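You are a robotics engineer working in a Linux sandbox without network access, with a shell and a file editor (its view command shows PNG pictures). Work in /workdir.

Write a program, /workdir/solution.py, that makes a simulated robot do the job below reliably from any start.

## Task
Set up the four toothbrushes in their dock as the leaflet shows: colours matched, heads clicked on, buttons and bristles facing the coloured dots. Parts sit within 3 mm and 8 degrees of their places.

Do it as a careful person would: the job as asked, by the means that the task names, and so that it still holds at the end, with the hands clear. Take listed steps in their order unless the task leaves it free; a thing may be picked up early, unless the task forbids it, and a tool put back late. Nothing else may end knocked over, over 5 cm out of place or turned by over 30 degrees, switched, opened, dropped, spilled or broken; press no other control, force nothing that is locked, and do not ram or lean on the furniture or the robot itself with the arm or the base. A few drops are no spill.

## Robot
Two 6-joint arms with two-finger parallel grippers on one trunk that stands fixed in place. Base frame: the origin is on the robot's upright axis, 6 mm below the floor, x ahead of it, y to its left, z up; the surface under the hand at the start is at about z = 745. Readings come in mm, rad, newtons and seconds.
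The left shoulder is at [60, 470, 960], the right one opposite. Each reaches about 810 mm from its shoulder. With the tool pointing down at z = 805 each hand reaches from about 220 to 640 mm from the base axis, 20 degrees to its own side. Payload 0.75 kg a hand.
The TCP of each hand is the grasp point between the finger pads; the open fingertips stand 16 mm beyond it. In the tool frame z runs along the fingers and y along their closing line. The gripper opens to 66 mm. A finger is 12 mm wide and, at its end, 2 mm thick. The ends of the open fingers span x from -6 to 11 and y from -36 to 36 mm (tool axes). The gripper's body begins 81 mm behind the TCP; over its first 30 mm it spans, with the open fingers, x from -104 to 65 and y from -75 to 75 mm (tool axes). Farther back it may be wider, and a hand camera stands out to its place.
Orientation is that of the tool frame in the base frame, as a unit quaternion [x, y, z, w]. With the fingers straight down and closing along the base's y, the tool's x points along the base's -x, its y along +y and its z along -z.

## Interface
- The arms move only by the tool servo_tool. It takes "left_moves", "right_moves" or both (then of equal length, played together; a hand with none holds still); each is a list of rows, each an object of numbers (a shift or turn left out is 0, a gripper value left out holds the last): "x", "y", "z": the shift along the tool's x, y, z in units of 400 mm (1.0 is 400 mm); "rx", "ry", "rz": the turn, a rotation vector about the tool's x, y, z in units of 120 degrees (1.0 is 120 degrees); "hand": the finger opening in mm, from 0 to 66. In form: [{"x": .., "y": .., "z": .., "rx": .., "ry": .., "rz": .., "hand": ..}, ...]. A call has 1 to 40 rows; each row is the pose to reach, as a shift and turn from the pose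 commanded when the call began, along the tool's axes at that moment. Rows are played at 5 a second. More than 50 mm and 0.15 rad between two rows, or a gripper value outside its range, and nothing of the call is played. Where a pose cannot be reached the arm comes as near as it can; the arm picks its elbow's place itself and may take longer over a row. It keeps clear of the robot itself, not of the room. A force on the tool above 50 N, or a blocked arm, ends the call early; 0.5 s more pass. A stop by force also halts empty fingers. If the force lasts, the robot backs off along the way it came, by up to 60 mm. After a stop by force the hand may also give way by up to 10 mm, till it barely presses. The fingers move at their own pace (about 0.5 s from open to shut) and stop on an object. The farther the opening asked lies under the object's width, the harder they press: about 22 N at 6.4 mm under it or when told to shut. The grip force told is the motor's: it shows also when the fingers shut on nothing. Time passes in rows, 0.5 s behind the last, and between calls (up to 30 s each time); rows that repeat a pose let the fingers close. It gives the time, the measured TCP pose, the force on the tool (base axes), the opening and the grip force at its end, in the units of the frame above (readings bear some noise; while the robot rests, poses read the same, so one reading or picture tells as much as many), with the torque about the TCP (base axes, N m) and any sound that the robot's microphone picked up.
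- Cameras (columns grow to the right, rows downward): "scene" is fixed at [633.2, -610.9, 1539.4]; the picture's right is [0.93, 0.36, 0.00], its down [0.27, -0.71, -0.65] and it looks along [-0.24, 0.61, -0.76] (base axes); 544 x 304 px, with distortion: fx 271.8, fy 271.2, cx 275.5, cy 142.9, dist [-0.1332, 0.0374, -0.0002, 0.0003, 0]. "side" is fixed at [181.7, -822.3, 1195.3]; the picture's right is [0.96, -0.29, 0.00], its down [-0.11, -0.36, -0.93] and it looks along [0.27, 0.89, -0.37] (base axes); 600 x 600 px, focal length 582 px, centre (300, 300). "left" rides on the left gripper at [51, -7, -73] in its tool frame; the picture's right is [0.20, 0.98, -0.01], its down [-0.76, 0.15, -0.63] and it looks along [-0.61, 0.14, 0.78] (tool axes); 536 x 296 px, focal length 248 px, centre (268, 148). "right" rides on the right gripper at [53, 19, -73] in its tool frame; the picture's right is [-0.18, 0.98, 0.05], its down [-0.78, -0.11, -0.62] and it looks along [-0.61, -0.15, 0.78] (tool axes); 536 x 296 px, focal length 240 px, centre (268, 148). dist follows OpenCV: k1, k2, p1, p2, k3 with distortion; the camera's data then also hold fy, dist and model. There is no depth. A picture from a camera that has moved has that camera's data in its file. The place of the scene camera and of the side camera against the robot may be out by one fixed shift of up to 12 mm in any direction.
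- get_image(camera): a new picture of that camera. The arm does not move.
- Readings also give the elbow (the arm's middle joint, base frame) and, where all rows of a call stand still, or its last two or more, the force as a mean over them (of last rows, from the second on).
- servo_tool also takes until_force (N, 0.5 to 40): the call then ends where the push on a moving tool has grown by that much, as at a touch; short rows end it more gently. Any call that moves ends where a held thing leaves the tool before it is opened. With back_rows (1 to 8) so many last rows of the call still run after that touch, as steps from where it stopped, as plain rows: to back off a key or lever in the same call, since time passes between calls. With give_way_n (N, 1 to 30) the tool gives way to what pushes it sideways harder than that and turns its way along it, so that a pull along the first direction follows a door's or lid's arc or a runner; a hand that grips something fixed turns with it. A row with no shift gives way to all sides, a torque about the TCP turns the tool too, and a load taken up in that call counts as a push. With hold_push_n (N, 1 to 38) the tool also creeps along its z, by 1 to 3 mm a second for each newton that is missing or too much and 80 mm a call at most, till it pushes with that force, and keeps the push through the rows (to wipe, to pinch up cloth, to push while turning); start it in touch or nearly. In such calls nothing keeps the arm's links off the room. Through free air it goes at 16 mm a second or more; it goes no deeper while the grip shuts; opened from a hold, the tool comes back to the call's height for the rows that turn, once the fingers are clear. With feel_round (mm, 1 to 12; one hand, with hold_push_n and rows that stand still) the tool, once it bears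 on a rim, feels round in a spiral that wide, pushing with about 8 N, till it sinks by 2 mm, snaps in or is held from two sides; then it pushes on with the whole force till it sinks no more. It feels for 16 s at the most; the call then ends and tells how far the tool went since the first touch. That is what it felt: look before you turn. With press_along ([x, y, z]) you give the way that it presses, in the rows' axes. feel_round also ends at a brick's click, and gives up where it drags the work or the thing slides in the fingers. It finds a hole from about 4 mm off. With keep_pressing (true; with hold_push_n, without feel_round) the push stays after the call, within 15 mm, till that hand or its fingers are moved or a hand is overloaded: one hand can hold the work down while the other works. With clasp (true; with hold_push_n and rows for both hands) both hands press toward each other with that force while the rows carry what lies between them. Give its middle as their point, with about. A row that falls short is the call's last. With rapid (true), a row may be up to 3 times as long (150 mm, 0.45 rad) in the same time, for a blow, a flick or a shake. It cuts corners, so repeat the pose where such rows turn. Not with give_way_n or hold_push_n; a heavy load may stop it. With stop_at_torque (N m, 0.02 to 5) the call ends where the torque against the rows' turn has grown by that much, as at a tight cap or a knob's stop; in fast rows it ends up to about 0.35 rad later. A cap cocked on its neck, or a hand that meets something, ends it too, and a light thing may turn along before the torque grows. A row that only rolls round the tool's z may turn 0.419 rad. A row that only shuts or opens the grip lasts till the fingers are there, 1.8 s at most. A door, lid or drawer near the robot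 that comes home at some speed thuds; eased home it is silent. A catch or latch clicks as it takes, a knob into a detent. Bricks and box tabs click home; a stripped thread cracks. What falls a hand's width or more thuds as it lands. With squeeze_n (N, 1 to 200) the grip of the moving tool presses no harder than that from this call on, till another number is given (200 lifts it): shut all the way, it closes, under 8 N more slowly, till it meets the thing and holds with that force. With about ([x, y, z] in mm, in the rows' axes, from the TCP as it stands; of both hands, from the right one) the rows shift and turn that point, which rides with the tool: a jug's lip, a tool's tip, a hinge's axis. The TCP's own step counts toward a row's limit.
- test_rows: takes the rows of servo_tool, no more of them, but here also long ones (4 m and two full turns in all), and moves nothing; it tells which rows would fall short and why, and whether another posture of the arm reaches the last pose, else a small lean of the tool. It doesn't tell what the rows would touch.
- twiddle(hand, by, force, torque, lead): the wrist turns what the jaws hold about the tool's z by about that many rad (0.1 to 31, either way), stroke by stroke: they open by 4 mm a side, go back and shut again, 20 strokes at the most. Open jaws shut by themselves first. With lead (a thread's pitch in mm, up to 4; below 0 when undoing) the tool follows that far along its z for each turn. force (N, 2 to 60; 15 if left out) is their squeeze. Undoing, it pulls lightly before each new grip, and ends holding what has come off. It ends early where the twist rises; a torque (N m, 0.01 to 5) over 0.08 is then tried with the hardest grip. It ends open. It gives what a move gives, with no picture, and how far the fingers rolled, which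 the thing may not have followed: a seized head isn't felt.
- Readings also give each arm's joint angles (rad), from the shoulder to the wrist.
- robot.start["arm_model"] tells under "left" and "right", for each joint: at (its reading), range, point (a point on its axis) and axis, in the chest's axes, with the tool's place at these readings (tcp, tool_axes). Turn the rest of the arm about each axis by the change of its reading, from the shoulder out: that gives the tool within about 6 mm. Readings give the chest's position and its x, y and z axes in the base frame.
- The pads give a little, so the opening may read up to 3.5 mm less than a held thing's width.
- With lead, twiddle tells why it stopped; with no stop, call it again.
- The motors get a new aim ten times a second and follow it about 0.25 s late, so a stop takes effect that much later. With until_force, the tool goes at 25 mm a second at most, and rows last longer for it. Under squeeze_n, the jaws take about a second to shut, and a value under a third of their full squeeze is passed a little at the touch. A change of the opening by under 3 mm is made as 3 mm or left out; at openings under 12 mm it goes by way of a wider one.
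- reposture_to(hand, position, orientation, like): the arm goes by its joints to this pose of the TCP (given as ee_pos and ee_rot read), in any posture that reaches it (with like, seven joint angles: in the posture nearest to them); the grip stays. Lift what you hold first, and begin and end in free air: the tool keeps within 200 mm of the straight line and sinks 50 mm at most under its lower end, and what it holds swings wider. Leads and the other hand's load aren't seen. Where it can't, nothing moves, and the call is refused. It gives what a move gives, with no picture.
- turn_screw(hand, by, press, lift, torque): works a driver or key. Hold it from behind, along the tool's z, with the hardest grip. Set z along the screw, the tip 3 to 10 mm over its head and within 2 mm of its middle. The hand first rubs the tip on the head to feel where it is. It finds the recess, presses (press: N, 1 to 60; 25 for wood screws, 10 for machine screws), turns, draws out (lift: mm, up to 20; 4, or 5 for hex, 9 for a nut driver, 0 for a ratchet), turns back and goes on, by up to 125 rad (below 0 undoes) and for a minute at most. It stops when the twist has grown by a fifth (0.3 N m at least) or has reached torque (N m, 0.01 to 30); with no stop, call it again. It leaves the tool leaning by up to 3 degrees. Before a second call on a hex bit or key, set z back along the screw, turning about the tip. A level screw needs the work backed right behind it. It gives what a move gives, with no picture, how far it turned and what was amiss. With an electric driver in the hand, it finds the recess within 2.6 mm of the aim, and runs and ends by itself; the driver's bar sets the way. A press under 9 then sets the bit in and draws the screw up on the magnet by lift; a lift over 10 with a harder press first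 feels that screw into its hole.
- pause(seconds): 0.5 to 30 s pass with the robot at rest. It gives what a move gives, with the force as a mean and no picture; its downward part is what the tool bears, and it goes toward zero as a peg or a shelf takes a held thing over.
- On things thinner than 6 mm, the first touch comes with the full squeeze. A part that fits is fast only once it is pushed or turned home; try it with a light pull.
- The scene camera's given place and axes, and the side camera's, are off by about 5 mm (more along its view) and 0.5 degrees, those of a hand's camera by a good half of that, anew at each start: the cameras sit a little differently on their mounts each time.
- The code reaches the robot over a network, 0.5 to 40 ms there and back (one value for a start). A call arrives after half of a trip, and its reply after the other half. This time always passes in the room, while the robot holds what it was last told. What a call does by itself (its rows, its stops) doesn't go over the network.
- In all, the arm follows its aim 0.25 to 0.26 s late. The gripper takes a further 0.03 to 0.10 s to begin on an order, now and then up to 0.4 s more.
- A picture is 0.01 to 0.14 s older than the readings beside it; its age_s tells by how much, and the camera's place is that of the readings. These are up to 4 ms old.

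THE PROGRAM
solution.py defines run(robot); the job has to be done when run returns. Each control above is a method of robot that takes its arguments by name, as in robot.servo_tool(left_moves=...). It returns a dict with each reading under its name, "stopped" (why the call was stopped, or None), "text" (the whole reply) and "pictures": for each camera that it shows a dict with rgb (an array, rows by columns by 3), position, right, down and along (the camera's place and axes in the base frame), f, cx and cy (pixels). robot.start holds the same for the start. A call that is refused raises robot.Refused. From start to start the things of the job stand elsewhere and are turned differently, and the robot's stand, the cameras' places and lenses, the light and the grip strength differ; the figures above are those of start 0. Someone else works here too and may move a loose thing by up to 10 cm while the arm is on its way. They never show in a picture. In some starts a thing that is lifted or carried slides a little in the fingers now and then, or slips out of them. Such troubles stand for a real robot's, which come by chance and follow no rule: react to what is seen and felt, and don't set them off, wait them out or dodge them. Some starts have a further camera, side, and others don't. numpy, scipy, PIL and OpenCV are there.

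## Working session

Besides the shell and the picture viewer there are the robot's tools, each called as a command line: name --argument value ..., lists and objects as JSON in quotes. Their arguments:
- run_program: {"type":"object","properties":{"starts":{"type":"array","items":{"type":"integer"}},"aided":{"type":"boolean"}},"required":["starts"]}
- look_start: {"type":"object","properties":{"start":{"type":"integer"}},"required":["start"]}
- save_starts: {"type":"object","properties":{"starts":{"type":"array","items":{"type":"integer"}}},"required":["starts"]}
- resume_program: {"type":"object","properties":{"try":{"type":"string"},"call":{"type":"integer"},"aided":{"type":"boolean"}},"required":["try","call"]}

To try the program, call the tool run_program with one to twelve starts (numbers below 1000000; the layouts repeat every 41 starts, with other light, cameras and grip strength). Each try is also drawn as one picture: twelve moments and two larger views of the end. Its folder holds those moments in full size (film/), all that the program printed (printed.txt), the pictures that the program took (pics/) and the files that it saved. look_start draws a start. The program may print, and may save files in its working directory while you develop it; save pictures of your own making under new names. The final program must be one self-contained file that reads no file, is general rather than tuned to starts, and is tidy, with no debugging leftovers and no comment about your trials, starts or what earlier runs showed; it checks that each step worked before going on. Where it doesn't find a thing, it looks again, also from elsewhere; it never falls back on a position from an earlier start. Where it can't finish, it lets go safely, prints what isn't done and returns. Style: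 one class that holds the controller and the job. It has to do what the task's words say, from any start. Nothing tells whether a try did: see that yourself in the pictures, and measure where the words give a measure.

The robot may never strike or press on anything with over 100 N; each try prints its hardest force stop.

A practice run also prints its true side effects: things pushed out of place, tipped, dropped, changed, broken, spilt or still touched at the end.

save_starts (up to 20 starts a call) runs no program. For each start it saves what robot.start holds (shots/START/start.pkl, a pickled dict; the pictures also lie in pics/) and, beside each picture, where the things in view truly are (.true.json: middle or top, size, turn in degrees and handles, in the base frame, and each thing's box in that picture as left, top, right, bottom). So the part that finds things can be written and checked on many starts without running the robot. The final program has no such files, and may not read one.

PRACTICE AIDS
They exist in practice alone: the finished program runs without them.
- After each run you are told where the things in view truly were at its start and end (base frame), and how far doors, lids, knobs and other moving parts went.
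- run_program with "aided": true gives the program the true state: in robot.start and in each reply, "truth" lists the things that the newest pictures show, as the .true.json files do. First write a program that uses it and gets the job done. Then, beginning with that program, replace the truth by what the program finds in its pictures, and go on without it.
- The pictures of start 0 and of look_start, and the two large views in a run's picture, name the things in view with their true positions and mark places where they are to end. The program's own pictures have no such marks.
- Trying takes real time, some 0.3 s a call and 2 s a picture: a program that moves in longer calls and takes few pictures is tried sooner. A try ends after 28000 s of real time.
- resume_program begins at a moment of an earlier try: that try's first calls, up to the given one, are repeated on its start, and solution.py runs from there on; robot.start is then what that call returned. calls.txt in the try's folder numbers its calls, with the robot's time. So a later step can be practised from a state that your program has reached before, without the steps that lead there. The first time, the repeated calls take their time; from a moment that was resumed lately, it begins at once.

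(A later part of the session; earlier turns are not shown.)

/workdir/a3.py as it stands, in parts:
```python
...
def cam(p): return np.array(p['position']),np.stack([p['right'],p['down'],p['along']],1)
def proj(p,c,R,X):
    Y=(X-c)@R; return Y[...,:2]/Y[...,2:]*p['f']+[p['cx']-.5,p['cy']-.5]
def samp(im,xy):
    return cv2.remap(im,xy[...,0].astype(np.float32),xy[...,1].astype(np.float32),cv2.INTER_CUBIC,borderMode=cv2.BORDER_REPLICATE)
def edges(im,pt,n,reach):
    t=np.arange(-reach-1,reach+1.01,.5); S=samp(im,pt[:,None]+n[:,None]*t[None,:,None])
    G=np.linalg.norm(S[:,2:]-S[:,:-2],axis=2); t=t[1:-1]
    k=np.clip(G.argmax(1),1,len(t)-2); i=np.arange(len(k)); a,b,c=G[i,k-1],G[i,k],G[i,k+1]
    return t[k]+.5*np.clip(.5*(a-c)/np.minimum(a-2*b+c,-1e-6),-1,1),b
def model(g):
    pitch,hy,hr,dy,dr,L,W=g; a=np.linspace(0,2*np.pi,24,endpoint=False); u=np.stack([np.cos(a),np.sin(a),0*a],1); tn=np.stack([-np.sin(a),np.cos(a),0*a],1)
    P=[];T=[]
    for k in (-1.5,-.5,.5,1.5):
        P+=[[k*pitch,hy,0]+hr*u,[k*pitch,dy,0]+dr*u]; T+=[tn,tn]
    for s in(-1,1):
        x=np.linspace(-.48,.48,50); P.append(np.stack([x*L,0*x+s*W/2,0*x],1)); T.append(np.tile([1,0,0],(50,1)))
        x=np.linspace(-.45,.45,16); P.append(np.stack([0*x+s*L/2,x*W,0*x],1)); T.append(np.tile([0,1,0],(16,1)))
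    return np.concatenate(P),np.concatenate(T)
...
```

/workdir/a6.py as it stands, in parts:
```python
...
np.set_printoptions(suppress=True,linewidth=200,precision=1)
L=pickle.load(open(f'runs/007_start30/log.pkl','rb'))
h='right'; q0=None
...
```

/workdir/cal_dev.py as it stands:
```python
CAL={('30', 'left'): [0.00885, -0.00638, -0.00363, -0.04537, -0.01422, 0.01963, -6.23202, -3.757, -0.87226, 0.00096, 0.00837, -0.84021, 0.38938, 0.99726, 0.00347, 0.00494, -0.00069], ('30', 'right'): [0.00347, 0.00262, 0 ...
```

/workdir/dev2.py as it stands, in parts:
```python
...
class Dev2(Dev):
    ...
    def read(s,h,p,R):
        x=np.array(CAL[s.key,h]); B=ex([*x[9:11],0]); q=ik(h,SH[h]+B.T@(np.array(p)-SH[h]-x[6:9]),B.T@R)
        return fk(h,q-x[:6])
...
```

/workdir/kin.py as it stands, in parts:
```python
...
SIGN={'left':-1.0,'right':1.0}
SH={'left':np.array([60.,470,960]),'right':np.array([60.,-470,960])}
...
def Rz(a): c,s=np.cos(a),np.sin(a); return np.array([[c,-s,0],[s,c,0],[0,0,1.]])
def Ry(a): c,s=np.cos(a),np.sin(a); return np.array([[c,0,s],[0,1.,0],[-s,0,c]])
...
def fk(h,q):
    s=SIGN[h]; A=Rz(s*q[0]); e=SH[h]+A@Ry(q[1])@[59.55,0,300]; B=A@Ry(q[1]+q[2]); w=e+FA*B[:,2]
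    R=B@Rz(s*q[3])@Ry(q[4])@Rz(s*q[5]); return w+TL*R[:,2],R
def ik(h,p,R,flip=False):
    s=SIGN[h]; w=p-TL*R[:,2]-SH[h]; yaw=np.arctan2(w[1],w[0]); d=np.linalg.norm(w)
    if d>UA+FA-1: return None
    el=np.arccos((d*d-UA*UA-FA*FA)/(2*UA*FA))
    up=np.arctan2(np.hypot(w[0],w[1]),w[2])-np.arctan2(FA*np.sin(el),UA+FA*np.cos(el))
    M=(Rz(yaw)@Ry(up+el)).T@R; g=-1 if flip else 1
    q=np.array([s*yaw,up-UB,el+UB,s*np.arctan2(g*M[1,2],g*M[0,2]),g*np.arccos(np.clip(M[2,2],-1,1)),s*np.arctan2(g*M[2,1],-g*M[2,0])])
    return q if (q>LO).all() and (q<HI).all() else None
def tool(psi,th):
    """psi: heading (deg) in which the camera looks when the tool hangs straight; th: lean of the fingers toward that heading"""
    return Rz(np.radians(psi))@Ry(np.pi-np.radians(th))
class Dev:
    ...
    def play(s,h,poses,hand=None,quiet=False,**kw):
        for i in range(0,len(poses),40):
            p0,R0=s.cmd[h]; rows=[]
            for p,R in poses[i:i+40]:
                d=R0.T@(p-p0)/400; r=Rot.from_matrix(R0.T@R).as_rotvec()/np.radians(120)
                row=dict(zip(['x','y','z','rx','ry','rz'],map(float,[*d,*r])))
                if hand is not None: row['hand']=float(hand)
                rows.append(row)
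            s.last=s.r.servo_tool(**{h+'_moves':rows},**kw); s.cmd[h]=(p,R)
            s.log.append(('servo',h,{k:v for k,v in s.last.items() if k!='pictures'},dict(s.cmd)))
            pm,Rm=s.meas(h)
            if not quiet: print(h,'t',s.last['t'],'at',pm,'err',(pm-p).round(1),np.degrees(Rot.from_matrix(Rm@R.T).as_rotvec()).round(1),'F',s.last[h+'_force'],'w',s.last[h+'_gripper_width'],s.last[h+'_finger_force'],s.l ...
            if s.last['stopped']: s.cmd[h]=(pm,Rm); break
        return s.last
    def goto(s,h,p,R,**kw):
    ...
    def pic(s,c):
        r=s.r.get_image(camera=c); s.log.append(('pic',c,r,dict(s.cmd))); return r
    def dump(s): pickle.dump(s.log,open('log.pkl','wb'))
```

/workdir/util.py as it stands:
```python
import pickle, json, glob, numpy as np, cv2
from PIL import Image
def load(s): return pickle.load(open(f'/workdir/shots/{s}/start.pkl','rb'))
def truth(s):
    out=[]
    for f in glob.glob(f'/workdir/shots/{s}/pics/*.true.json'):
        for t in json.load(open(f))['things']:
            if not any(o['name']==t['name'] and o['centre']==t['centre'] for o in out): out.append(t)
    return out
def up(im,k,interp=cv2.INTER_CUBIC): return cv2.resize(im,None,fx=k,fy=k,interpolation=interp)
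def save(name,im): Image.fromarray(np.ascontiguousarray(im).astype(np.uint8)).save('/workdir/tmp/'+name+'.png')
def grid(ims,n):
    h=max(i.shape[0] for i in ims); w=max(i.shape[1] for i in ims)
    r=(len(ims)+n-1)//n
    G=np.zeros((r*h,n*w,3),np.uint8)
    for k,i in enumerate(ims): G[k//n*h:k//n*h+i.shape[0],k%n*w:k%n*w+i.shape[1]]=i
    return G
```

View /workdir/tmp/a.png

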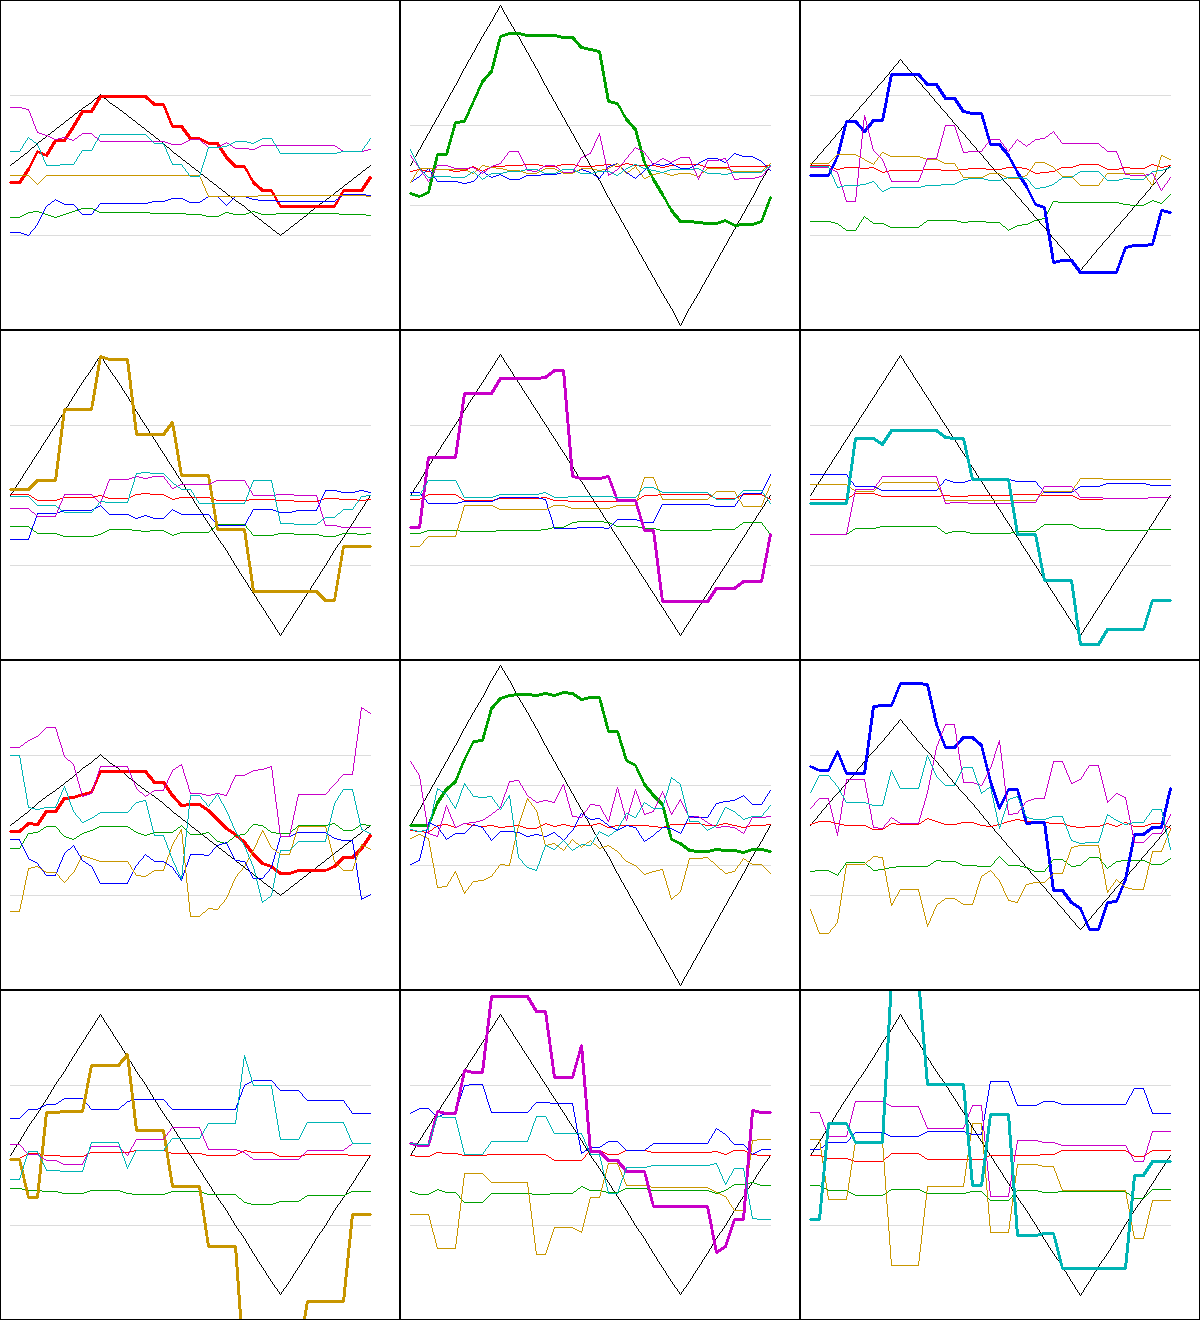

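```bash
cd /workdir; cat > a8.py <<'E'
from util import *; from kin import *
np.set_printoptions(suppress=True,linewidth=200,precision=1)
h='right'
L=pickle.load(open(f'runs/008_start30/log.pkl','rb'))
idx=[i for i,l in enumerate(L) if l[0]=='mark']
for a,n in((22,22),(12,12)):
  q0=None
  for l in L[idx[a]+1:idx[a]+n]:
    r=l[2]; p,R=l[3][h]; qc=ik(h,p,R)*1000; qm=np.array(r[h+'_joint angles'])[[0,1,3,4,5,6]]*1000; Rm=Rot.from_quat(r[h+'_ee_rot']).as_matrix()
    if q0 is None: q0=qc
    print(r['t'],np.array(r[h+'_ee_pos'])-p,1000*Rot.from_matrix(R.T@Rm).as_rotvec(),(qm-q0).round(0),r[h+'_elbow'],r[h+'_force'])
  print()
E
python3 a8.py
```

```text
704.0 [-0.6 -0.6  1.8] [-0.5  2.6 -7.1] [-0. -5.  3.  0.  4. -9.] [228.0, -274.1, 1123.0] [-1.6, -1.1, 1.0]
705.6 [-0.6 -0.6  1.8] [-0.5  2.6 -9.1] [-0. -5.  3.  0.  4. -9.] [228.0, -274.1, 1123.0] [-1.3, -1.0, 0.6]
707.1 [ 0.5 -1.1  2.5] [ 4.  -1.3 -4.2] [ -0.  -5.   3. -10.   2.   9.] [228.0, -274.1, 1123.0] [1.9, 1.2, 0.8]
708.7 [ 0.5 -1.1  2.5] [ 4.  -1.3 -6.2] [ -0.  -5.   3. -10.   2.   9.] [228.0, -274.1, 1123.0] [2.0, 2.6, 1.6]
710.2 [ 0.5 -1.1  2.5] [ 4.  -1.3 -8.2] [ -0.  -5.   3. -10.   2.   9.] [228.0, -274.1, 1123.0] [1.5, 1.4, 0.6]
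711.7 [-0.6 -1.5  1.5] [ 0.5  5.2 -5.9] [-0. -5.  3. -5.  7.  7.] [228.0, -274.1, 1123.0] [-2.3, -3.1, 0.9]
713.3 [-0.6 -1.5  1.5] [ 0.5  5.2 -7.9] [-0. -5.  3. -5.  7.  7.] [228.0, -274.1, 1123.0] [-0.6, -2.8, -0.1]
714.8 [-0.6 -1.5  1.5] [ 0.5  5.2 -9.9] [-0. -5.  3. -5.  7.  7.] [228.0, -274.1, 1123.0] [-2.1, -2.4, 0.1]
716.4 [-0.6 -1.5  1.5] [  0.5   5.2 -11.9] [-0. -5.  3. -5.  7.  7.] [228.0, -274.1, 1123.0] [-1.2, -2.4, 0.1]
717.9 [ 0.5 -2.1  1.5] [ 9.5  3.1 -5.9] [ -0.  -5.   3. -15.   7.  25.] [228.0, -274.1, 1123.0] [-1.6, -1.6, 0.4]
719.4 [ 0.5 -2.1  1.5] [ 9.5  3.1 -7.9] [ -0.  -5.   3. -15.   7.  25.] [228.0, -274.1, 1123.0] [-1.7, -1.4, 1.2]
721.0 [ 0.5 -2.1  1.5] [ 9.5  3.1 -5.9] [ -0.  -5.   3. -15.   7.  25.] [228.0, -274.1, 1123.0] [0.4, -1.4, 0.1]
722.5 [ 0.5 -2.1  1.5] [ 9.5  3.1 -3.9] [ -0.  -5.   3. -15.   7.  25.] [228.0, -274.1, 1123.0] [-0.7, -1.9, 0.7]
724.0 [ 0.1 -1.4  1.9] [ 3.3  1.2 -7.1] [-0. -5.  3. -7.  6. 12.] [228.0, -274.1, 1123.0] [0.0, -1.4, 1.8]
725.6 [ 0.1 -1.4  1.9] [ 3.3  1.2 -5.1] [-0. -5.  3. -7.  6. 12.] [228.0, -274.1, 1123.0] [-0.7, 0.6, 0.9]
727.1 [ 0.1 -1.4  1.9] [ 3.3  1.2 -3.1] [-0. -5.  3. -7.  6. 12.] [228.0, -274.1, 1123.0] [-0.1, 0.6, 0.9]
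728.6 [ 0.1 -1.4  1.9] [ 3.3  1.2 -1.1] [-0. -5.  3. -7.  6. 12.] [228.0, -274.1, 1123.0] [-0.2, 0.1, 1.2]
730.2 [ 0.1 -1.4  1.9] [3.3 1.2 0.9] [-0. -5.  3. -7.  6. 12.] [228.0, -274.1, 1123.0] [0.0, 0.0, 1.7]
731.7 [-0.9 -1.1  1.3] [-1.2  5.1 -4. ] [-0. -5.  3.  2.  7. -2.] [228.0, -274.1, 1123.0] [-2.8, -3.5, -0.9]
733.3 [-0.9 -1.1  1.3] [-1.2  5.1 -2. ] [-0. -5.  3.  2.  7. -2.] [228.0, -274.1, 1123.0] [-3.8, -3.3, 0.2]
734.8 [ 0.2 -1.5  0.9] [ 5.4 -2.7 -3.6] [ -0.  -5.   6. -10.  -1.   4.] [228.0, -274.1, 1123.0] [2.1, 2.6, 1.2]

388.7 [ 1.  -2.2  1.8] [8.7 4.7 0.7] [ -2.  -2.  -4. -10.  13.   7.] [228.9, -272.8, 1123.0] [-5.1, -5.9, 0.4]
390.3 [ 1.5 -2.7  1.8] [9.4 4.7 1.4] [ -2.  -2.  -4. -10.  13.   7.] [228.9, -272.8, 1123.0] [-4.2, -5.6, 0.5]
391.8 [ 1.1 -1.9  1.3] [ 6.   5.5 -1. ] [-0. -0. -6. -5. 13. -0.] [228.9, -273.1, 1121.8] [-5.4, -6.8, 0.0]
393.3 [ 1.8 -2.4  1.4] [ 6.7  5.5 -0.3] [-0. -0. -6. -5. 13. -0.] [228.9, -273.1, 1121.8] [-3.1, -3.2, 0.6]
394.9 [ 1.5 -1.9  1.4] [ 6.7  5.8 -1.3] [ 2. -0. -6. -5. 13. -0.] [227.9, -272.8, 1122.0] [-1.4, -1.0, 0.6]
396.4 [ 2.  -2.4  1.4] [ 7.4  5.8 -0.6] [ 2. -0. -6. -5. 13. -0.] [227.9, -272.8, 1122.0] [-2.1, -1.7, 1.5]
397.9 [ 1.6 -2.1  1.6] [7.1 3.4 0.5] [ 4. -0. -6. -8. 13.  4.] [227.8, -271.9, 1121.9] [-1.4, -2.7, 0.5]
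399.5 [ 2.  -2.4  1.6] [ 6.8  3.  -1.2] [ 4. -0. -6. -8. 13.  4.] [227.8, -271.9, 1121.9] [-4.2, -5.8, 1.5]
401.0 [ 2.7 -1.7  2.5] [ 5.3 -2.5 -0.4] [ 4. -0. -6. -5.  6. -0.] [227.8, -271.9, 1121.9] [0.0, -0.4, 1.4]
402.6 [ 3.1 -1.9  2.5] [ 6.  -2.5  0.3] [ 5. -0. -6. -5.  6. -0.] [227.8, -271.9, 1121.9] [-0.8, -0.3, 1.9]
404.1 [ 2.1 -1.2  2.6] [ 5.3 -0.5 -0.4] [ 7. -0. -6. -5.  6. -0.] [227.1, -272.0, 1122.0] [-4.0, -4.2, -0.4]
```

```bash
cd /workdir; cat > e5.py <<'E'
def run(robot):
    D=Dev(robot); h='right'
    p,R=(420,-60,900),tool(45,10)
    D.goto(h,p,R,quiet=True); q=ik(h,*D.cmd[h]); D.play(h,[D.cmd[h]]*8,quiet=True)
    for j in (5,0):
        for k in range(14):
            q=q+[.0005,.004,.0015,.002,.002,.002][j]*np.eye(6)[j]
            D.play(h,[fk(h,q)]*3,quiet=True); D.pic(h)
    D.dump()
E
cat kin.py e5.py > solution.py; cat > a9.py <<'E'
from util import *; from kin import *
np.set_printoptions(suppress=True,linewidth=200,precision=2)
h='right'
L=pickle.load(open(sorted(glob.glob('runs/*/log.pkl'))[-1],'rb'))
prev=None
for i,l in enumerate(L):
    if l[0]!='pic': continue
    p=l[2]['pictures'][h]; r=L[i-1][2]; g=cv2.cvtColor(p['rgb'],cv2.COLOR_RGB2GRAY); R=np.stack([p['right'],p['down'],p['along']],1); c=np.array(p['position'])
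    if prev is None:
        m=np.zeros_like(g); m[5:80,150:380]=1; pts=cv2.goodFeaturesToTrack(g,10,.1,8,mask=m); d=np.c_[(pts[:,0]-[268,148])/p['f'],np.ones(len(pts))]@R.T; X=c+d*((765-c[2])/d[:,2:])
    Y=(X-c)@R; uv=Y[:,:2]/Y[:,2:]*p['f']
    if prev is not None:
        n,_,_=cv2.calcOpticalFlowPyrLK(prev[0],g,pts,None,winSize=(21,21))
        print('flow',np.median(n[:,0]-pts[:,0],0),'pred',np.median(uv-prev[1],0),'dcam',c-prev[2],'dee',np.array(r[h+'_ee_pos'])-prev[3],'dq',((np.array(r[h+'_joint angles'])-prev[4])*1000)[[0,1,3,4,5,6]].round())
    prev=g,uv,c,np.array(r[h+'_ee_pos']),np.array(r[h+'_joint angles'])
E
```

```text
(no output)
```

run_program --starts '[30]' --aided true

```text
start 30: the program ran to its end; ended at 38 s after 58 calls; force stops 0; side effects: none; picture: runs/009_start30/film.png
truly, at the start (base frame, mm): toothbrush dock middle [439.0, 55.0, 750.0], turned -118.0 degrees; pink toothbrush handle middle [507.0, 243.0, 812.0], turned -50.0 degrees; pink marker ring middle [394.0, -144.0, 739.0], turned -125.0 degrees; blue toothbrush handle middle [379.0, 250.0, 812.0], turned -93.0 degrees; blue marker ring middle [397.0, -221.0, 739.0], turned -140.0 degrees; green toothbrush handle middle [276.0, 257.0, 812.0], turned -38.0 degrees; green marker ring middle [458.0, -152.0, 739.0], turned 28.0 degrees; purple toothbrush handle middle [518.0, 428.0, 812.0], turned -109.0 degrees; purple marker ring middle [566.0, -133.0, 739.0], turned -152.0 degrees; brush head middle [444.0, -255.0, 780.0], turned -84.0 degrees; brush head middle [460.0, -298.0, 780.0], turned -85.0 degrees; brush head middle [496.0, -355.0, 780.0], turned -65.0 degrees; brush head middle [497.0, -404.0, 780.0], turned -90.0 degrees; brush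 head holder middle [483.0, -342.0, 747.0], turned -70.0 degrees; leaflet middle [747.0, -177.0, 862.0], turned -79.0 degrees
truly, at the end (base frame, mm): toothbrush dock middle [439.0, 55.0, 750.0], turned -118.0 degrees; pink toothbrush handle middle [507.0, 243.0, 812.0], turned -50.0 degrees; pink marker ring middle [394.0, -144.0, 739.0], turned -125.0 degrees; blue toothbrush handle middle [379.0, 250.0, 812.0], turned -93.0 degrees; blue marker ring middle [397.0, -221.0, 739.0], turned -140.0 degrees; green toothbrush handle middle [276.0, 257.0, 812.0], turned -38.0 degrees; green marker ring middle [458.0, -152.0, 739.0], turned 28.0 degrees; purple toothbrush handle middle [518.0, 428.0, 812.0], turned -109.0 degrees; purple marker ring middle [566.0, -133.0, 739.0], turned -152.0 degrees; brush head middle [444.0, -255.0, 780.0], turned -84.0 degrees; brush head middle [460.0, -298.0, 780.0], turned -85.0 degrees; brush head middle [496.0, -355.0, 780.0], turned -65.0 degrees; brush head middle [497.0, -404.0, 780.0], turned -90.0 degrees; brush head holder middle [483.0, -342.0, 747.0], turned -70.0 degrees; leaflet middle [747.0, -177.0, 862.0], turned -79.0 degrees
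```

```bash
cd /workdir; python3 a9.py
```

```text
flow [-0.05 -0.02] pred [0. 0.] dcam [0. 0. 0.] dee [0.  0.1 0. ] dq [0. 0. 0. 0. 0. 0.]
flow [-0.54 -1.53] pred [-0.52 -1.5 ] dcam [ 0.7  0.9 -0.3] dee [ 0.7  1.1 -0.1] dq [ 0.  3. -5.  0.  0.  0.]
flow [ 0.05 -0.05] pred [0. 0.] dcam [0. 0. 0.] dee [0. 0. 0.] dq [0. 0. 0. 0. 0. 0.]
flow [ 0.15 -0.03] pred [ 0.18 -0.01] dcam [ 0.  -0.1  0. ] dee [ 0.1 -0.1  0. ] dq [0. 0. 0. 0. 0. 0.]
flow [-0.05  0.03] pred [0. 0.] dcam [0. 0. 0.] dee [0. 0. 0.] dq [0. 0. 0. 0. 0. 0.]
flow [-0.4  -2.08] pred [-0.48 -1.96] dcam [ 0.8  0.9 -0.2] dee [0.9 1.  0.4] dq [ 0.  4. -5.  0.  0.  0.]
flow [ 0.58 -0.64] pred [-0.04 -0.7 ] dcam [-0.6  0.8  0.2] dee [-0.1  0.1  0. ] dq [ 2.  0.  0. -4.  0. 11.]
flow [ 0.14 -0.27] pred [0. 0.] dcam [0. 0. 0.] dee [0. 0. 0.] dq [0. 0. 0. 0. 0. 0.]
flow [-0.14  0.25] pred [0. 0.] dcam [0. 0. 0.] dee [0. 0. 0.] dq [0. 0. 0. 0. 0. 0.]
flow [ 0.05 -0.11] pred [0. 0.] dcam [0. 0. 0.] dee [0. 0. 0.] dq [0. 0. 0. 0. 0. 0.]
flow [-0.09  0.24] pred [0. 0.] dcam [0. 0. 0.] dee [0. 0. 0.] dq [0. 0. 0. 0. 0. 0.]
flow [ 0.52 -0.76] pred [ 0.85 -0.53] dcam [-0.4  0.4 -0.1] dee [0.  0.  0.1] dq [ 0.  0.  0. -2.  0. 10.]
flow [ 0.01 -0.06] pred [0. 0.] dcam [0. 0. 0.] dee [0. 0. 0.] dq [0. 0. 0. 0. 0. 0.]
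flow [0.01 0.01] pred [0. 0.] dcam [0. 0. 0.] dee [ 0.   0.  -0.1] dq [0. 0. 0. 0. 0. 0.]
flow [-0.24  0.32] pred [0. 0.] dcam [0. 0. 0.] dee [0. 0. 0.] dq [0. 0. 0. 0. 0. 0.]
flow [ 0.14 -0.19] pred [-0.01  0.  ] dcam [0. 0. 0.] dee [0. 0. 0.] dq [0. 0. 0. 0. 0. 0.]
flow [-1.45  0.28] pred [-1.45  0.55] dcam [-0.9  0.9 -0.1] dee [-0.8  1.   0. ] dq [4. 0. 0. 0. 0. 4.]
flow [-0.31  0.61] pred [0. 0.] dcam [0. 0. 0.] dee [0. 0. 0.] dq [0. 0. 0. 0. 0. 0.]
flow [ 0.06 -0.18] pred [0. 0.] dcam [0. 0. 0.] dee [0. 0. 0.] dq [0. 0. 0. 0. 0. 0.]
flow [-0.57  0.62] pred [-0.34  0.11] dcam [-0.2  0.2  0. ] dee [-0.3  0.2  0. ] dq [0. 0. 0. 0. 0. 0.]
flow [-0.13 -0.07] pred [-0.35  0.1 ] dcam [-0.2  0.2  0. ] dee [-0.2  0.2  0. ] dq [ 0.  0.  0. -1.  0.  0.]
flow [-0.38  0.09] pred [-0.33  0.11] dcam [-0.1  0.2  0. ] dee [-0.1  0.3 -0.2] dq [1. 0. 0. 0. 0. 1.]
flow [-0.39  0.2 ] pred [-0.35  0.12] dcam [-0.2  0.2  0. ] dee [-0.2  0.2  0. ] dq [0. 0. 0. 0. 0. 0.]
flow [ 0.18 -0.27] pred [ 0.01 -0.01] dcam [0. 0. 0.] dee [0. 0. 0.] dq [0. 0. 0. 0. 0. 0.]
flow [-0.23  0.09] pred [-0.25  0.17] dcam [-0.2  0.1  0. ] dee [-0.2  0.1  0. ] dq [0. 0. 0. 0. 0. 0.]
flow [-1.16  0.61] pred [-1.63  0.6 ] dcam [-0.8  0.6  0.2] dee [-0.8  0.5  0. ] dq [2. 0. 0. 0. 0. 0.]
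flow [-0.17  0.35] pred [0. 0.] dcam [0. 0. 0.] dee [0. 0. 0.] dq [0. 0. 0. 0. 0. 0.]
```

```bash
cd /workdir; cat >> kin.py <<'E'
def chain(h,q):
    s=SIGN[h]; A=Rz(s*q[0]); e=SH[h]+A@Ry(q[1])@[59.55,0,300]; B=A@Ry(q[1]+q[2]); w=e+FA*B[:,2]
    C=B@Rz(s*q[3]); R=C@Ry(q[4])@Rz(s*q[5])
    return np.array([SH[h],SH[h],e,w,w,w]),np.array([[0,0,s],A[:,1],A[:,1],s*B[:,2],C[:,1],s*R[:,2]]),w+TL*R[:,2],R
E
cat > a10.py <<'E'
from util import *; from kin import *
np.set_printoptions(suppress=True,linewidth=200,precision=2)
for run in ['005_start30','005_start14','005_start33']:
  L=pickle.load(open(f'runs/{run}/log.pkl','rb'))
  on=False
  for l in L:
    if l[0]=='mark':
        on=l[1]=='fr'
        if on: E=[];T=[]
        else:
            E=np.array(E);T=np.array(T)
            print(run[-2:],h[0],'k',np.array([np.polyfit(E[:,j],T[:,j],1)[0] for j in range(6)]),'r',np.array([np.corrcoef(E[:,j],T[:,j])[0,1] for j in range(6)]),'tau lo',T.min(0),'hi',T.max(0))
    elif on:
        h=l[1]; r=l[2]; q=ik(h,np.array(r[h+'_ee_pos']),Rot.from_quat(r[h+'_ee_rot']).as_matrix()); P,A,t,R=chain(h,q)
        E.append(q-ik(h,*l[3][h])); T.append(np.cross(A,t-P)@r[h+'_force']/1000+A@r[h+'_ft_torque'])
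for i in range(0,60,6):
    s=load(i)
    for h in SIGN:
        p=s['pictures'][h]; R=Rot.from_quat(s[h+'_ee_rot']).as_matrix(); print(h[0],R.T@(p['position']-s[h+'_ee_pos']),R.T@p['along'],end=' ')
    print()
E
python3 a10.py
```

```text
30 l k [ 16.09  37.45 104.49  16.79  29.96   2.62] r [0.26 0.84 0.81 0.5  0.38 0.41] tau lo [-0.43 -0.96 -1.37 -0.28 -1.03 -0.07] hi [0.42 1.3  1.55 0.2  1.04 0.05]
30 l k [37.99 38.78 13.74 17.64 41.19  1.77] r [0.23 0.77 0.08 0.59 0.39 0.22] tau lo [-0.73 -1.5  -1.75 -0.26 -1.45 -0.07] hi [0.78 2.06 2.79 0.31 2.02 0.07]
30 r k [ 22.61  39.61 102.21  18.6   23.03   2.66] r [0.38 0.87 0.79 0.53 0.35 0.48] tau lo [-0.4  -0.95 -1.45 -0.21 -1.03 -0.04] hi [0.4  1.33 1.94 0.23 1.15 0.04]
30 r k [64.19 35.98 42.26 13.07 24.54  1.28] r [0.37 0.76 0.26 0.43 0.21 0.18] tau lo [-1.08 -1.5  -1.43 -0.24 -1.14 -0.07] hi [1.24 1.87 2.03 0.32 1.41 0.06]
14 l k [10.18 40.8  97.4  14.71 16.96  1.87] r [0.12 0.91 0.82 0.4  0.29 0.34] tau lo [-0.48 -0.97 -1.25 -0.28 -0.78 -0.04] hi [0.55 1.39 1.71 0.37 1.21 0.04]
14 l k [69.99 35.35 11.63 12.42 72.35 -1.4 ] r [ 0.34  0.65  0.07  0.46  0.47 -0.16] tau lo [-1.01 -1.9  -2.15 -0.23 -1.78 -0.08] hi [1.27 2.29 2.81 0.3  1.85 0.05]
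14 r k [34.73 43.48 84.1  19.9  29.53  2.19] r [0.42 0.89 0.74 0.47 0.47 0.37] tau lo [-0.55 -1.06 -1.67 -0.35 -0.97 -0.05] hi [0.55 1.36 1.73 0.36 1.09 0.05]
14 r k [ 38.78  32.83 -13.32  16.6   36.31  -1.02] r [ 0.21  0.67 -0.08  0.56  0.34 -0.12] tau lo [-0.7  -1.65 -1.65 -0.16 -1.15 -0.06] hi [1.33 1.96 2.37 0.32 1.78 0.06]
33 l k [24.7  39.01 86.15 11.79 21.43  2.52] r [0.3  0.88 0.72 0.31 0.29 0.41] tau lo [-0.47 -1.04 -1.47 -0.26 -0.88 -0.05] hi [0.49 1.43 1.55 0.28 0.92 0.06]
33 l k [ 55.19  25.78 -26.22  17.22  49.53   0.89] r [ 0.3   0.61 -0.13  0.54  0.31  0.11] tau lo [-0.87 -1.53 -2.11 -0.27 -1.72 -0.06] hi [0.89 1.67 2.07 0.38 1.69 0.06]
33 r k [35.69 36.64 81.29 10.36 22.06  2.51] r [0.43 0.88 0.67 0.24 0.34 0.35] tau lo [-0.4  -1.01 -1.43 -0.25 -0.99 -0.08] hi [0.82 1.24 1.38 0.44 0.95 0.05]
33 r k [ 82.21  34.51 -48.39  17.95  36.13  -0.49] r [ 0.53  0.67 -0.26  0.58  0.32 -0.07] tau lo [-0.93 -1.48 -1.42 -0.23 -1.14 -0.06] hi [1.03 2.19 2.34 0.32 1.45 0.07]
l [ 51.63  -7.88 -72.37] [-0.61  0.14  0.78] r [ 54.38  18.83 -71.91] [-0.6  -0.15  0.78] 
l [ 57.37  -9.88 -73.05] [-0.54  0.12  0.83] r [ 50.73  17.83 -71.24] [-0.59 -0.21  0.78] 
l [ 54.06 -19.99 -70.47] [-0.61  0.15  0.78] r [ 50.71   6.95 -68.15] [-0.56 -0.2   0.8 ] 
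l [ 51.33 -15.15 -68.81] [-0.51  0.18  0.84] r [ 55.33  12.44 -71.92] [-0.62 -0.21  0.76] 
l [ 55.01 -11.58 -72.79] [-0.6   0.09  0.79] r [ 51.8   11.39 -71.11] [-0.59 -0.17  0.79] 
l [ 46.62 -14.97 -68.41] [-0.64  0.16  0.75] r [ 55.87  12.02 -72.63] [-0.57 -0.21  0.8 ] 
l [ 53.09  -8.86 -73.47] [-0.61  0.14  0.78] r [ 57.34   9.96 -69.62] [-0.58 -0.2   0.79] 
l [ 48.17  -9.07 -70.87] [-0.61  0.09  0.79] r [ 53.95  13.24 -72.23] [-0.55 -0.2   0.81] 
l [ 46.92  -7.51 -69.2 ] [-0.54  0.15  0.83] r [ 52.67   8.81 -73.85] [-0.56 -0.1   0.82] 
l [ 52.08 -16.75 -71.09] [-0.5   0.19  0.84] r [ 55.2    9.78 -70.01] [-0.55 -0.17  0.82] 
```

```bash
cd /workdir; cat > a11.py <<'E'
from util import *; from kin import *
from scipy.optimize import least_squares
from scipy.sparse import lil_matrix
np.set_printoptions(suppress=True,linewidth=200,precision=2)
src=open('a3.py').read(); exec(src[src.index('def cam'):src.index('def model')])
ex=lambda r:Rot.from_rotvec(r).as_matrix()
def model(g,w):
    xa,xb,yi,yo,dax,day,dcx,dcy=g; P=[];T=[]
    for s in(-1,1):
        A=np.array([xa,w/2+yi,16]);B=np.array([xb,w/2+yi,16]);C=np.array([xb,w/2+yo,16]); m=np.array([1,s,1])
        for o,d,t,sg in((A,np.array([dax,day,-1]),np.linspace(2,30,12),-1),(A,(B-A)/10,np.linspace(1.5,8.5,8),1),(C,np.array([dcx,dcy,-1]),np.linspace(3,25,12),1)):
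            P.append((o+t[:,None]*d)*m); T.append(np.tile(d*m*sg*s,(len(t),1)))
    return np.concatenate(P),np.concatenate(T)
g=np.array([-3,8,0,2,-.25,0,.3,.35])
V=[]
items=[(load(i),load(i)['pictures'][h],h) for i in range(60) for h in SIGN]
L=pickle.load(open('runs/007_start30/log.pkl','rb')); last=None; extra=[]
for l in L:
    if l[0]=='servo': last=l[2]
    if l[0]=='pic': extra.append((last,l[2]['pictures'][l[1]],l[1]))
def fit(s,p,h,g):
    Rt=Rot.from_quat(s[h+'_ee_rot']).as_matrix(); c,R=cam(p); c=Rt.T@(c-s[h+'_ee_pos']); R=Rt.T@R; w=s[h+'_gripper_width']
    im=p['rgb'].astype(np.float32); lin=255*(im/255)**2.2; br=np.log(cv2.GaussianBlur(im.max(2),(0,0),1)+30)
    P,T=model(g,w); pt=proj(p,c,R,P); t=proj(p,c,R,P+.1*T)-pt; n=np.stack([t[:,1],-t[:,0]],1); n/=np.linalg.norm(n,axis=1)[:,None]
    sh=np.stack(np.meshgrid(np.arange(-24,25,1.),np.arange(-24,25,1.)),-1).reshape(-1,1,2); best=[]
    sg=np.sign(n[14]@(pt[14]-pt[:32].mean(0)))
    for z in np.arange(-8,8.1,2):
        pt=proj(p,c+z*R[:,2],R,P); sc=np.clip(sg*(samp(br,pt+2*n+sh)-samp(br,pt-2*n+sh)),-.5,.5).sum(1); k=sc.argmax(); best.append((sc[k],z,*sh[k,0]))
    _,z,sx,sy=max(best); x=np.r_[R@[-sx*100/p['f'],-sy*100/p['f'],z],0,0,0]
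    for reach in(5,3,2):
        pt=proj(p,c+x[:3],ex(x[3:])@R,P); o,st=edges(lin,pt,n,reach); e=pt+o[:,None]*n
        f=lambda x,g=g,e=e:np.r_[((proj(p,c+x[:3],ex(x[3:])@R,model(g,w)[0])-e)*n).sum(1),x/[3,3,3,.005,.005,.005]*.1]
        x=least_squares(f,x,loss='cauchy',f_scale=reach/5,x_scale=[1,1,1,.004,.004,.004]).x
    return dict(f=f,x=x,med=np.median(abs(f(x))),h=h)
for it in range(2):
    V=[fit(*a,g) for a in items]; print(np.percentile([v['med'] for v in V],[10,50,90,100]))
    S=lil_matrix((70*len(V),8+6*len(V))); S[:,:8]=1
    for i in range(len(V)): S[70*i:70*i+70,8+6*i:14+6*i]=1
    F=lambda z:np.concatenate([v['f'](z[8+6*i:14+6*i],z[:8]) for i,v in enumerate(V)])
    r=least_squares(F,np.concatenate([g]+[v['x'] for v in V]),jac_sparsity=S,loss='soft_l1',f_scale=.3,x_scale='jac',max_nfev=40); g=r.x[:8]; X=r.x[8:].reshape(-1,6)
    print(g.round(3).tolist(),np.median(abs(r.fun)),X.mean(0),X.std(0)*[1,1,1,57,57,57])
for i in(30,14,33): print(i,X[2*i]*[1,1,1,57,57,57],X[2*i+1]*[1,1,1,57,57,57])
for a in [extra[i] for i in(0,1,2,10,11,12)]: v=fit(*a,g); print(a[2],a[0][a[2]+'_gripper_width'],v['med'].round(2),v['x']*[1,1,1,57,57,57])
E
time python3 a11.py; python3 -c "
from cal_dev import *
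for k,v in CAL.items(): print(k,v[11:14])"
```

```text
[0.18 0.33 0.44 0.82]
[6.586, 15.892, -5.769, -10.787, -0.11, -0.085, 0.264, 0.312] 0.24713772959542255 [-2.54  0.57 14.89  0.   -0.01  0.  ] [2.49 6.89 2.84 3.09 0.98 2.51]
[0.3  0.5  0.75 1.06]
[7.216, 16.903, -8.009, -12.121, -0.183, -0.044, 0.209, 0.522] 0.4652832236612832 [ 0.76  0.56 12.51 -0.   -0.   -0.  ] [2.9  3.47 6.57 2.12 2.25 2.08]
30 [ 6.56 -6.14  6.29 -1.86 -0.59  1.3 ] [ 0.95  3.64 20.27  3.26 -2.2   0.12]
14 [-0.05  2.19 17.55 -2.85 -0.71  0.75] [-0.17  1.12 21.91  3.59 -2.58  1.15]
33 [ 6.92 -5.12  5.62 -0.53 -2.03  0.36] [ 1.41 -0.38 16.25  0.84 -1.28 -3.53]
right 34.0 0.33 [ 0.59 25.24 10.07  6.61 -1.25  9.92]
right 10.5 0.62 [ 18.75   8.46 -22.1   -2.88  -0.22   0.03]
right 10.5 0.71 [ 14.9    5.41 -11.17  -2.95  -1.02  -1.11]
left 66.0 0.25 [ 12.98 -11.38  -3.46  -0.61  -1.64   0.95]
left 24.8 0.84 [  4.5    6.18 -15.43   0.03  -2.3   -4.98]
left 24.8 0.66 [  2.59  11.33 -10.33   1.08  -1.13   0.08]
('30', 'left') [-0.84021, 0.38938, 0.99726]
('30', 'right') [4.06809, 2.74294, -5.43743]
('14', 'left') [0.69671, 2.0197, -6.58527]
('14', 'right') [1.97698, -0.41909, -3.10302]
('33', 'left') [-0.23093, 1.14815, 0.17752]
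('33', 'right') [-4.01304, 0.21475, 4.08316]
real	0m43.413s
user	0m44.217s
sys	0m2.077s
```

```bash
cd /workdir; cat > a12.py <<'E'
src=open('a11.py').read(); exec(src[:src.index('for it in range(2)')])
s,p,h=extra[10]
Rt=Rot.from_quat(s[h+'_ee_rot']).as_matrix(); c,R=cam(p); c=Rt.T@(c-s[h+'_ee_pos']); R=Rt.T@R
print(c)
def hit(u,v,y):
    d=R@[(536-u-268)/p['f'],(296-v-148)/p['f'],1]; return c+d*(y-c[1])/d[1]
for u,v,y in[(189.5,171.7,33),(178.75,190,33),(181.7,130,33),(110,146,33),(340.75,207.5,-33),(340,230.5,-33),(378,130,-33),(440,186,-33)]: print(hit(u,v,y))
ims=[]
for s,p,h in [extra[10],extra[0],items[0],items[1],items[2],items[3]]:
    Rt=Rot.from_quat(s[h+'_ee_rot']).as_matrix(); c,R=cam(p); c=Rt.T@(c-s[h+'_ee_pos']); R=Rt.T@R
    im=p['rgb'].copy()
    for q in proj(p,c,R,model(g,s[h+'_gripper_width'])[0]): cv2.circle(im,tuple(q.round().astype(int).tolist()),1,(255,0,0),-1)
    ims.append(im[::-1,::-1])
save('a',grid(ims,3))
E
python3 a12.py
```

```text
[ 46.28 -15.3  -68.35]
[-1.34 33.   14.99]
[ 8.29 33.   15.04]
[-6.5  33.   -6.22]
[ 19.51  33.   -25.21]
[  0.46 -33.    12.75]
[  9.99 -33.    12.12]
[ -2.45 -33.   -26.54]
[ 25.89 -33.   -43.36]
```

View /workdir/tmp/a.png

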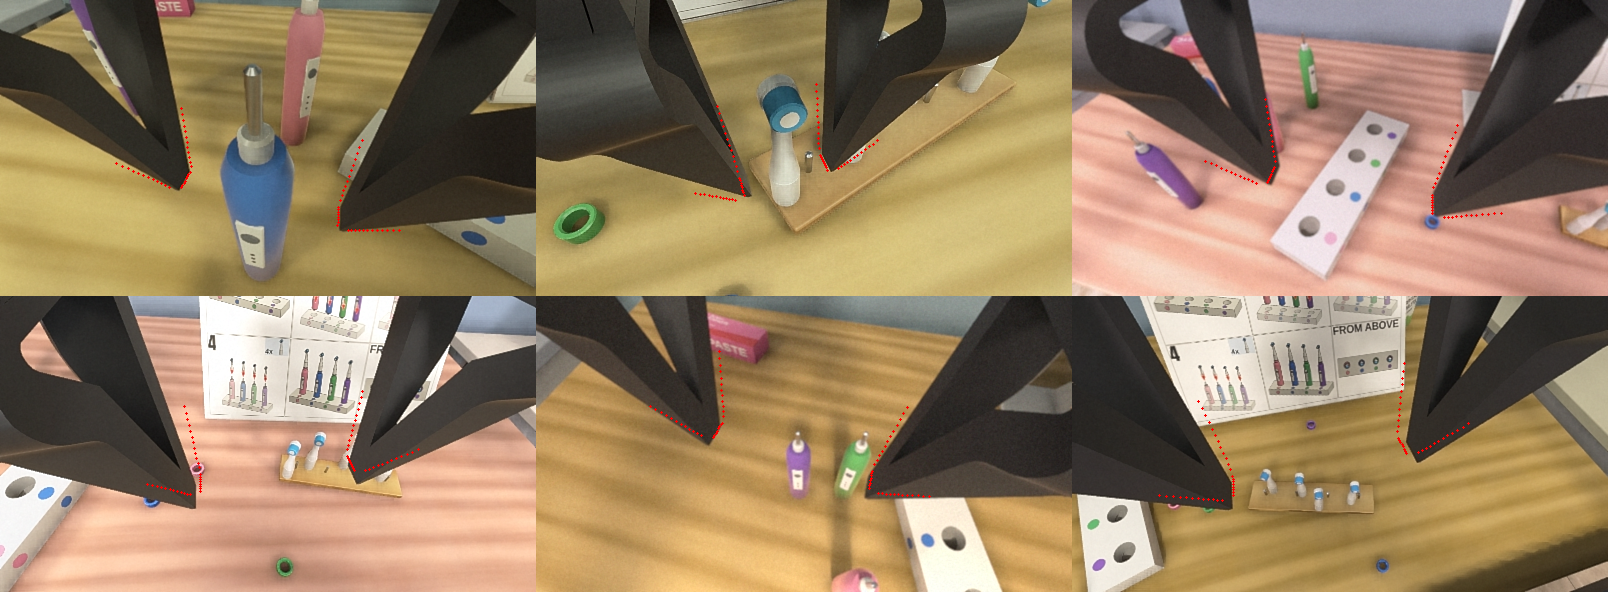

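```bash
cd /workdir; cat > a11.py <<'E'
from util import *; from kin import *
np.set_printoptions(suppress=True,linewidth=200,precision=2)
src=open('a3.py').read(); exec(src[src.index('def cam'):src.index('def model')])
ex=lambda r:Rot.from_rotvec(r).as_matrix()
def model(g,w):
    P=[];T=[]
    for s,gg in((-1,g[:8]),(1,g[8:])):
        xa,xb,yi,yo,dax,day,dcx,dcy=gg
        A=np.array([xa,w/2+yi,16]);B=np.array([xb,w/2+yi,16]);C=np.array([xb,w/2+yo,16]); m=np.array([1,s,1])
        for o,d,t,sg in((A,np.array([dax,day,-1]),np.linspace(2,30,12),-1),(A,(B-A)/10,np.linspace(1.5,8.5,8),1),(C,np.array([dcx,dcy,-1]),np.linspace(3,25,12),1)):
            P.append((o+t[:,None]*d)*m); T.append(np.tile(d*m*sg*s,(len(t),1)))
    return np.concatenate(P),np.concatenate(T)
g=g0=np.array([-2,8,0,1,-.2,0,.3,.22]*2); sg0=np.array([3,3,1,1,.2,.1,.1,.1]*2)
items=[(load(i),load(i)['pictures'][h],h) for i in range(60) for h in SIGN]
L=pickle.load(open('runs/007_start30/log.pkl','rb')); last=None; extra=[]
for l in L:
    if l[0]=='servo': last=l[2]
    if l[0]=='pic': extra.append((last,l[2]['pictures'][l[1]],l[1]))
sx0=np.array([3,3,3,.005,.005,.005])
def jac(f,x,s): r=f(x); return r,np.stack([(f(x+d*1e-3)-r)*1e3 for d in np.diag(s)],1)
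def fit(s,p,h,g):
    Rt=Rot.from_quat(s[h+'_ee_rot']).as_matrix(); c,R=cam(p); c=Rt.T@(c-s[h+'_ee_pos']); R=Rt.T@R; w=s[h+'_gripper_width']
    im=p['rgb'].astype(np.float32); lin=255*(im/255)**2.2; br=np.log(cv2.GaussianBlur(im.max(2),(0,0),1)+30)
    P,T=model(g,w); pt=proj(p,c,R,P); t=proj(p,c,R,P+.1*T)-pt; n=np.stack([t[:,1],-t[:,0]],1); n/=np.linalg.norm(n,axis=1)[:,None]
    sh=np.stack(np.meshgrid(np.arange(-24,25,1.),np.arange(-24,25,1.)),-1).reshape(-1,1,2); best=[]
    sg=np.sign(n[5]@(pt[5]-pt[:32].mean(0)))
    for z in np.arange(-8,8.1,2):
        pt=proj(p,c+z*R[:,2],R,P); sc=np.clip(sg*(samp(br,pt+2*n+sh)-samp(br,pt-2*n+sh)),-.5,.5).sum(1); k=sc.argmax(); best.append((sc[k],z,*sh[k,0]))
    _,z,sx,sy=max(best); x=np.r_[R@[-sx*100/p['f'],-sy*100/p['f'],z],0,0,0]
    for reach in(6,4,3,2,2):
        pt=proj(p,c+x[:3],ex(x[3:])@R,P); o,st=edges(lin,pt,n,reach); e=pt+o[:,None]*n
        f=lambda x,g=g,e=e:((proj(p,c+x[:3],ex(x[3:])@R,model(g,w)[0])-e)*n).sum(1)
        for k in range(2):
            r,J=jac(f,x,sx0); W=1/(1+(r/(reach/5))**2)/.3**2; x=x-sx0*np.linalg.solve(J.T@(W[:,None]*J)+np.eye(6),J.T@(W*r)+x/sx0)
    return dict(f=f,x=x,med=np.median(abs(f(x))),h=h,sg=sg)
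for it in range(4):
    V=[fit(*a,g) for a in items]; H=np.eye(16); b=(g-g0)/sg0
    for v in V:
        r,J=jac(lambda z:v['f'](z[16:],z[:16]),np.r_[g,v['x']],np.r_[sg0,sx0]); W=1/(1+(r/.4)**2)/.3**2; A=J.T@(W[:,None]*J); a=J.T@(W*r); A[16:,16:]+=np.eye(6); a[16:]+=v['x']/sx0
        K=A[:16,16:]@np.linalg.inv(A[16:,16:]); H+=A[:16,:16]-K@A[16:,:16]; b=b+a[:16]-K@a[16:]
    g=g-sg0*np.linalg.solve(H,b); X=np.array([v['x'] for v in V])
    print(np.percentile([v['med'] for v in V],[10,50,90,100]),g.round(3).tolist(),X.mean(0),X.std(0)*[1,1,1,57,57,57],V[0]['sg'])
for i in(30,14,33): print(i,X[2*i]*[1,1,1,57,57,57],X[2*i+1]*[1,1,1,57,57,57])
for a in [extra[i] for i in(0,1,2,10,11,12)]: v=fit(*a,g); print(a[2],a[0][a[2]+'_gripper_width'],v['med'].round(2),v['x']*[1,1,1,57,57,57])
E
time python3 a11.py
```

```text
[0.17 0.21 0.27 0.35] [-0.355, 9.608, 0.027, 1.311, -0.278, 0.047, 0.235, 0.346, -0.454, 9.322, -0.725, 1.281, -0.299, 0.06, 0.24, 0.331] [-0.61  0.43 -0.75 -0.   -0.01 -0.  ] [2.42 2.02 3.24 0.34 0.34 0.32] 1.0
[0.1  0.13 0.17 0.18] [-0.413, 9.324, -0.032, 2.174, -0.342, 0.089, 0.21, 0.415, -0.442, 9.163, -0.75, 1.835, -0.351, 0.093, 0.216, 0.395] [-0.13  0.03 -0.26 -0.    0.   -0.  ] [2.45 2.2  3.17 0.37 0.22 0.15] 1.0
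[0.06 0.08 0.1  0.13] [-0.329, 9.394, -0.091, 2.107, -0.353, 0.097, 0.205, 0.431, -0.339, 9.213, -0.819, 1.854, -0.356, 0.097, 0.211, 0.408] [-0.09  0.17 -0.13  0.    0.    0.  ] [2.52 2.   3.18 0.19 0.16 0.15] 1.0
[0.06 0.07 0.09 0.11] [-0.315, 9.414, -0.107, 2.069, -0.353, 0.098, 0.204, 0.433, -0.323, 9.238, -0.83, 1.807, -0.356, 0.097, 0.209, 0.415] [-0.07  0.08  0.04  0.    0.    0.  ] [2.53 1.96 3.17 0.17 0.16 0.15] 1.0
30 [-0.12 -0.06  2.03  0.07  0.24  0.08] [ 4.65  1.93 -4.62 -0.08 -0.04 -0.17]
14 [ 1.44  1.83 -5.87  0.    0.03  0.09] [ 2.77 -1.14 -3.12 -0.14 -0.04  0.  ]
33 [ 0.29  1.09  1.36 -0.24  0.05  0.23] [-3.05 -0.53  4.38 -0.22  0.25  0.23]
right 34.0 0.09 [ 3.8   1.89 -3.04  0.09  0.02 -0.11]
right 10.5 0.16 [ 1.12  1.19  2.14  0.09  0.09 -0.21]
right 10.5 0.15 [ 1.33  1.02  2.57  0.05  0.02 -0.18]
left 66.0 0.07 [0.17 0.29 2.   0.05 0.1  0.02]
left 24.8 0.24 [-2.55  0.67  7.95  0.18  0.23 -0.36]
left 24.8 0.25 [-1.35  0.79  6.29  0.3   0.22 -0.18]
real	0m38.055s
user	0m35.595s
sys	0m4.677s
```

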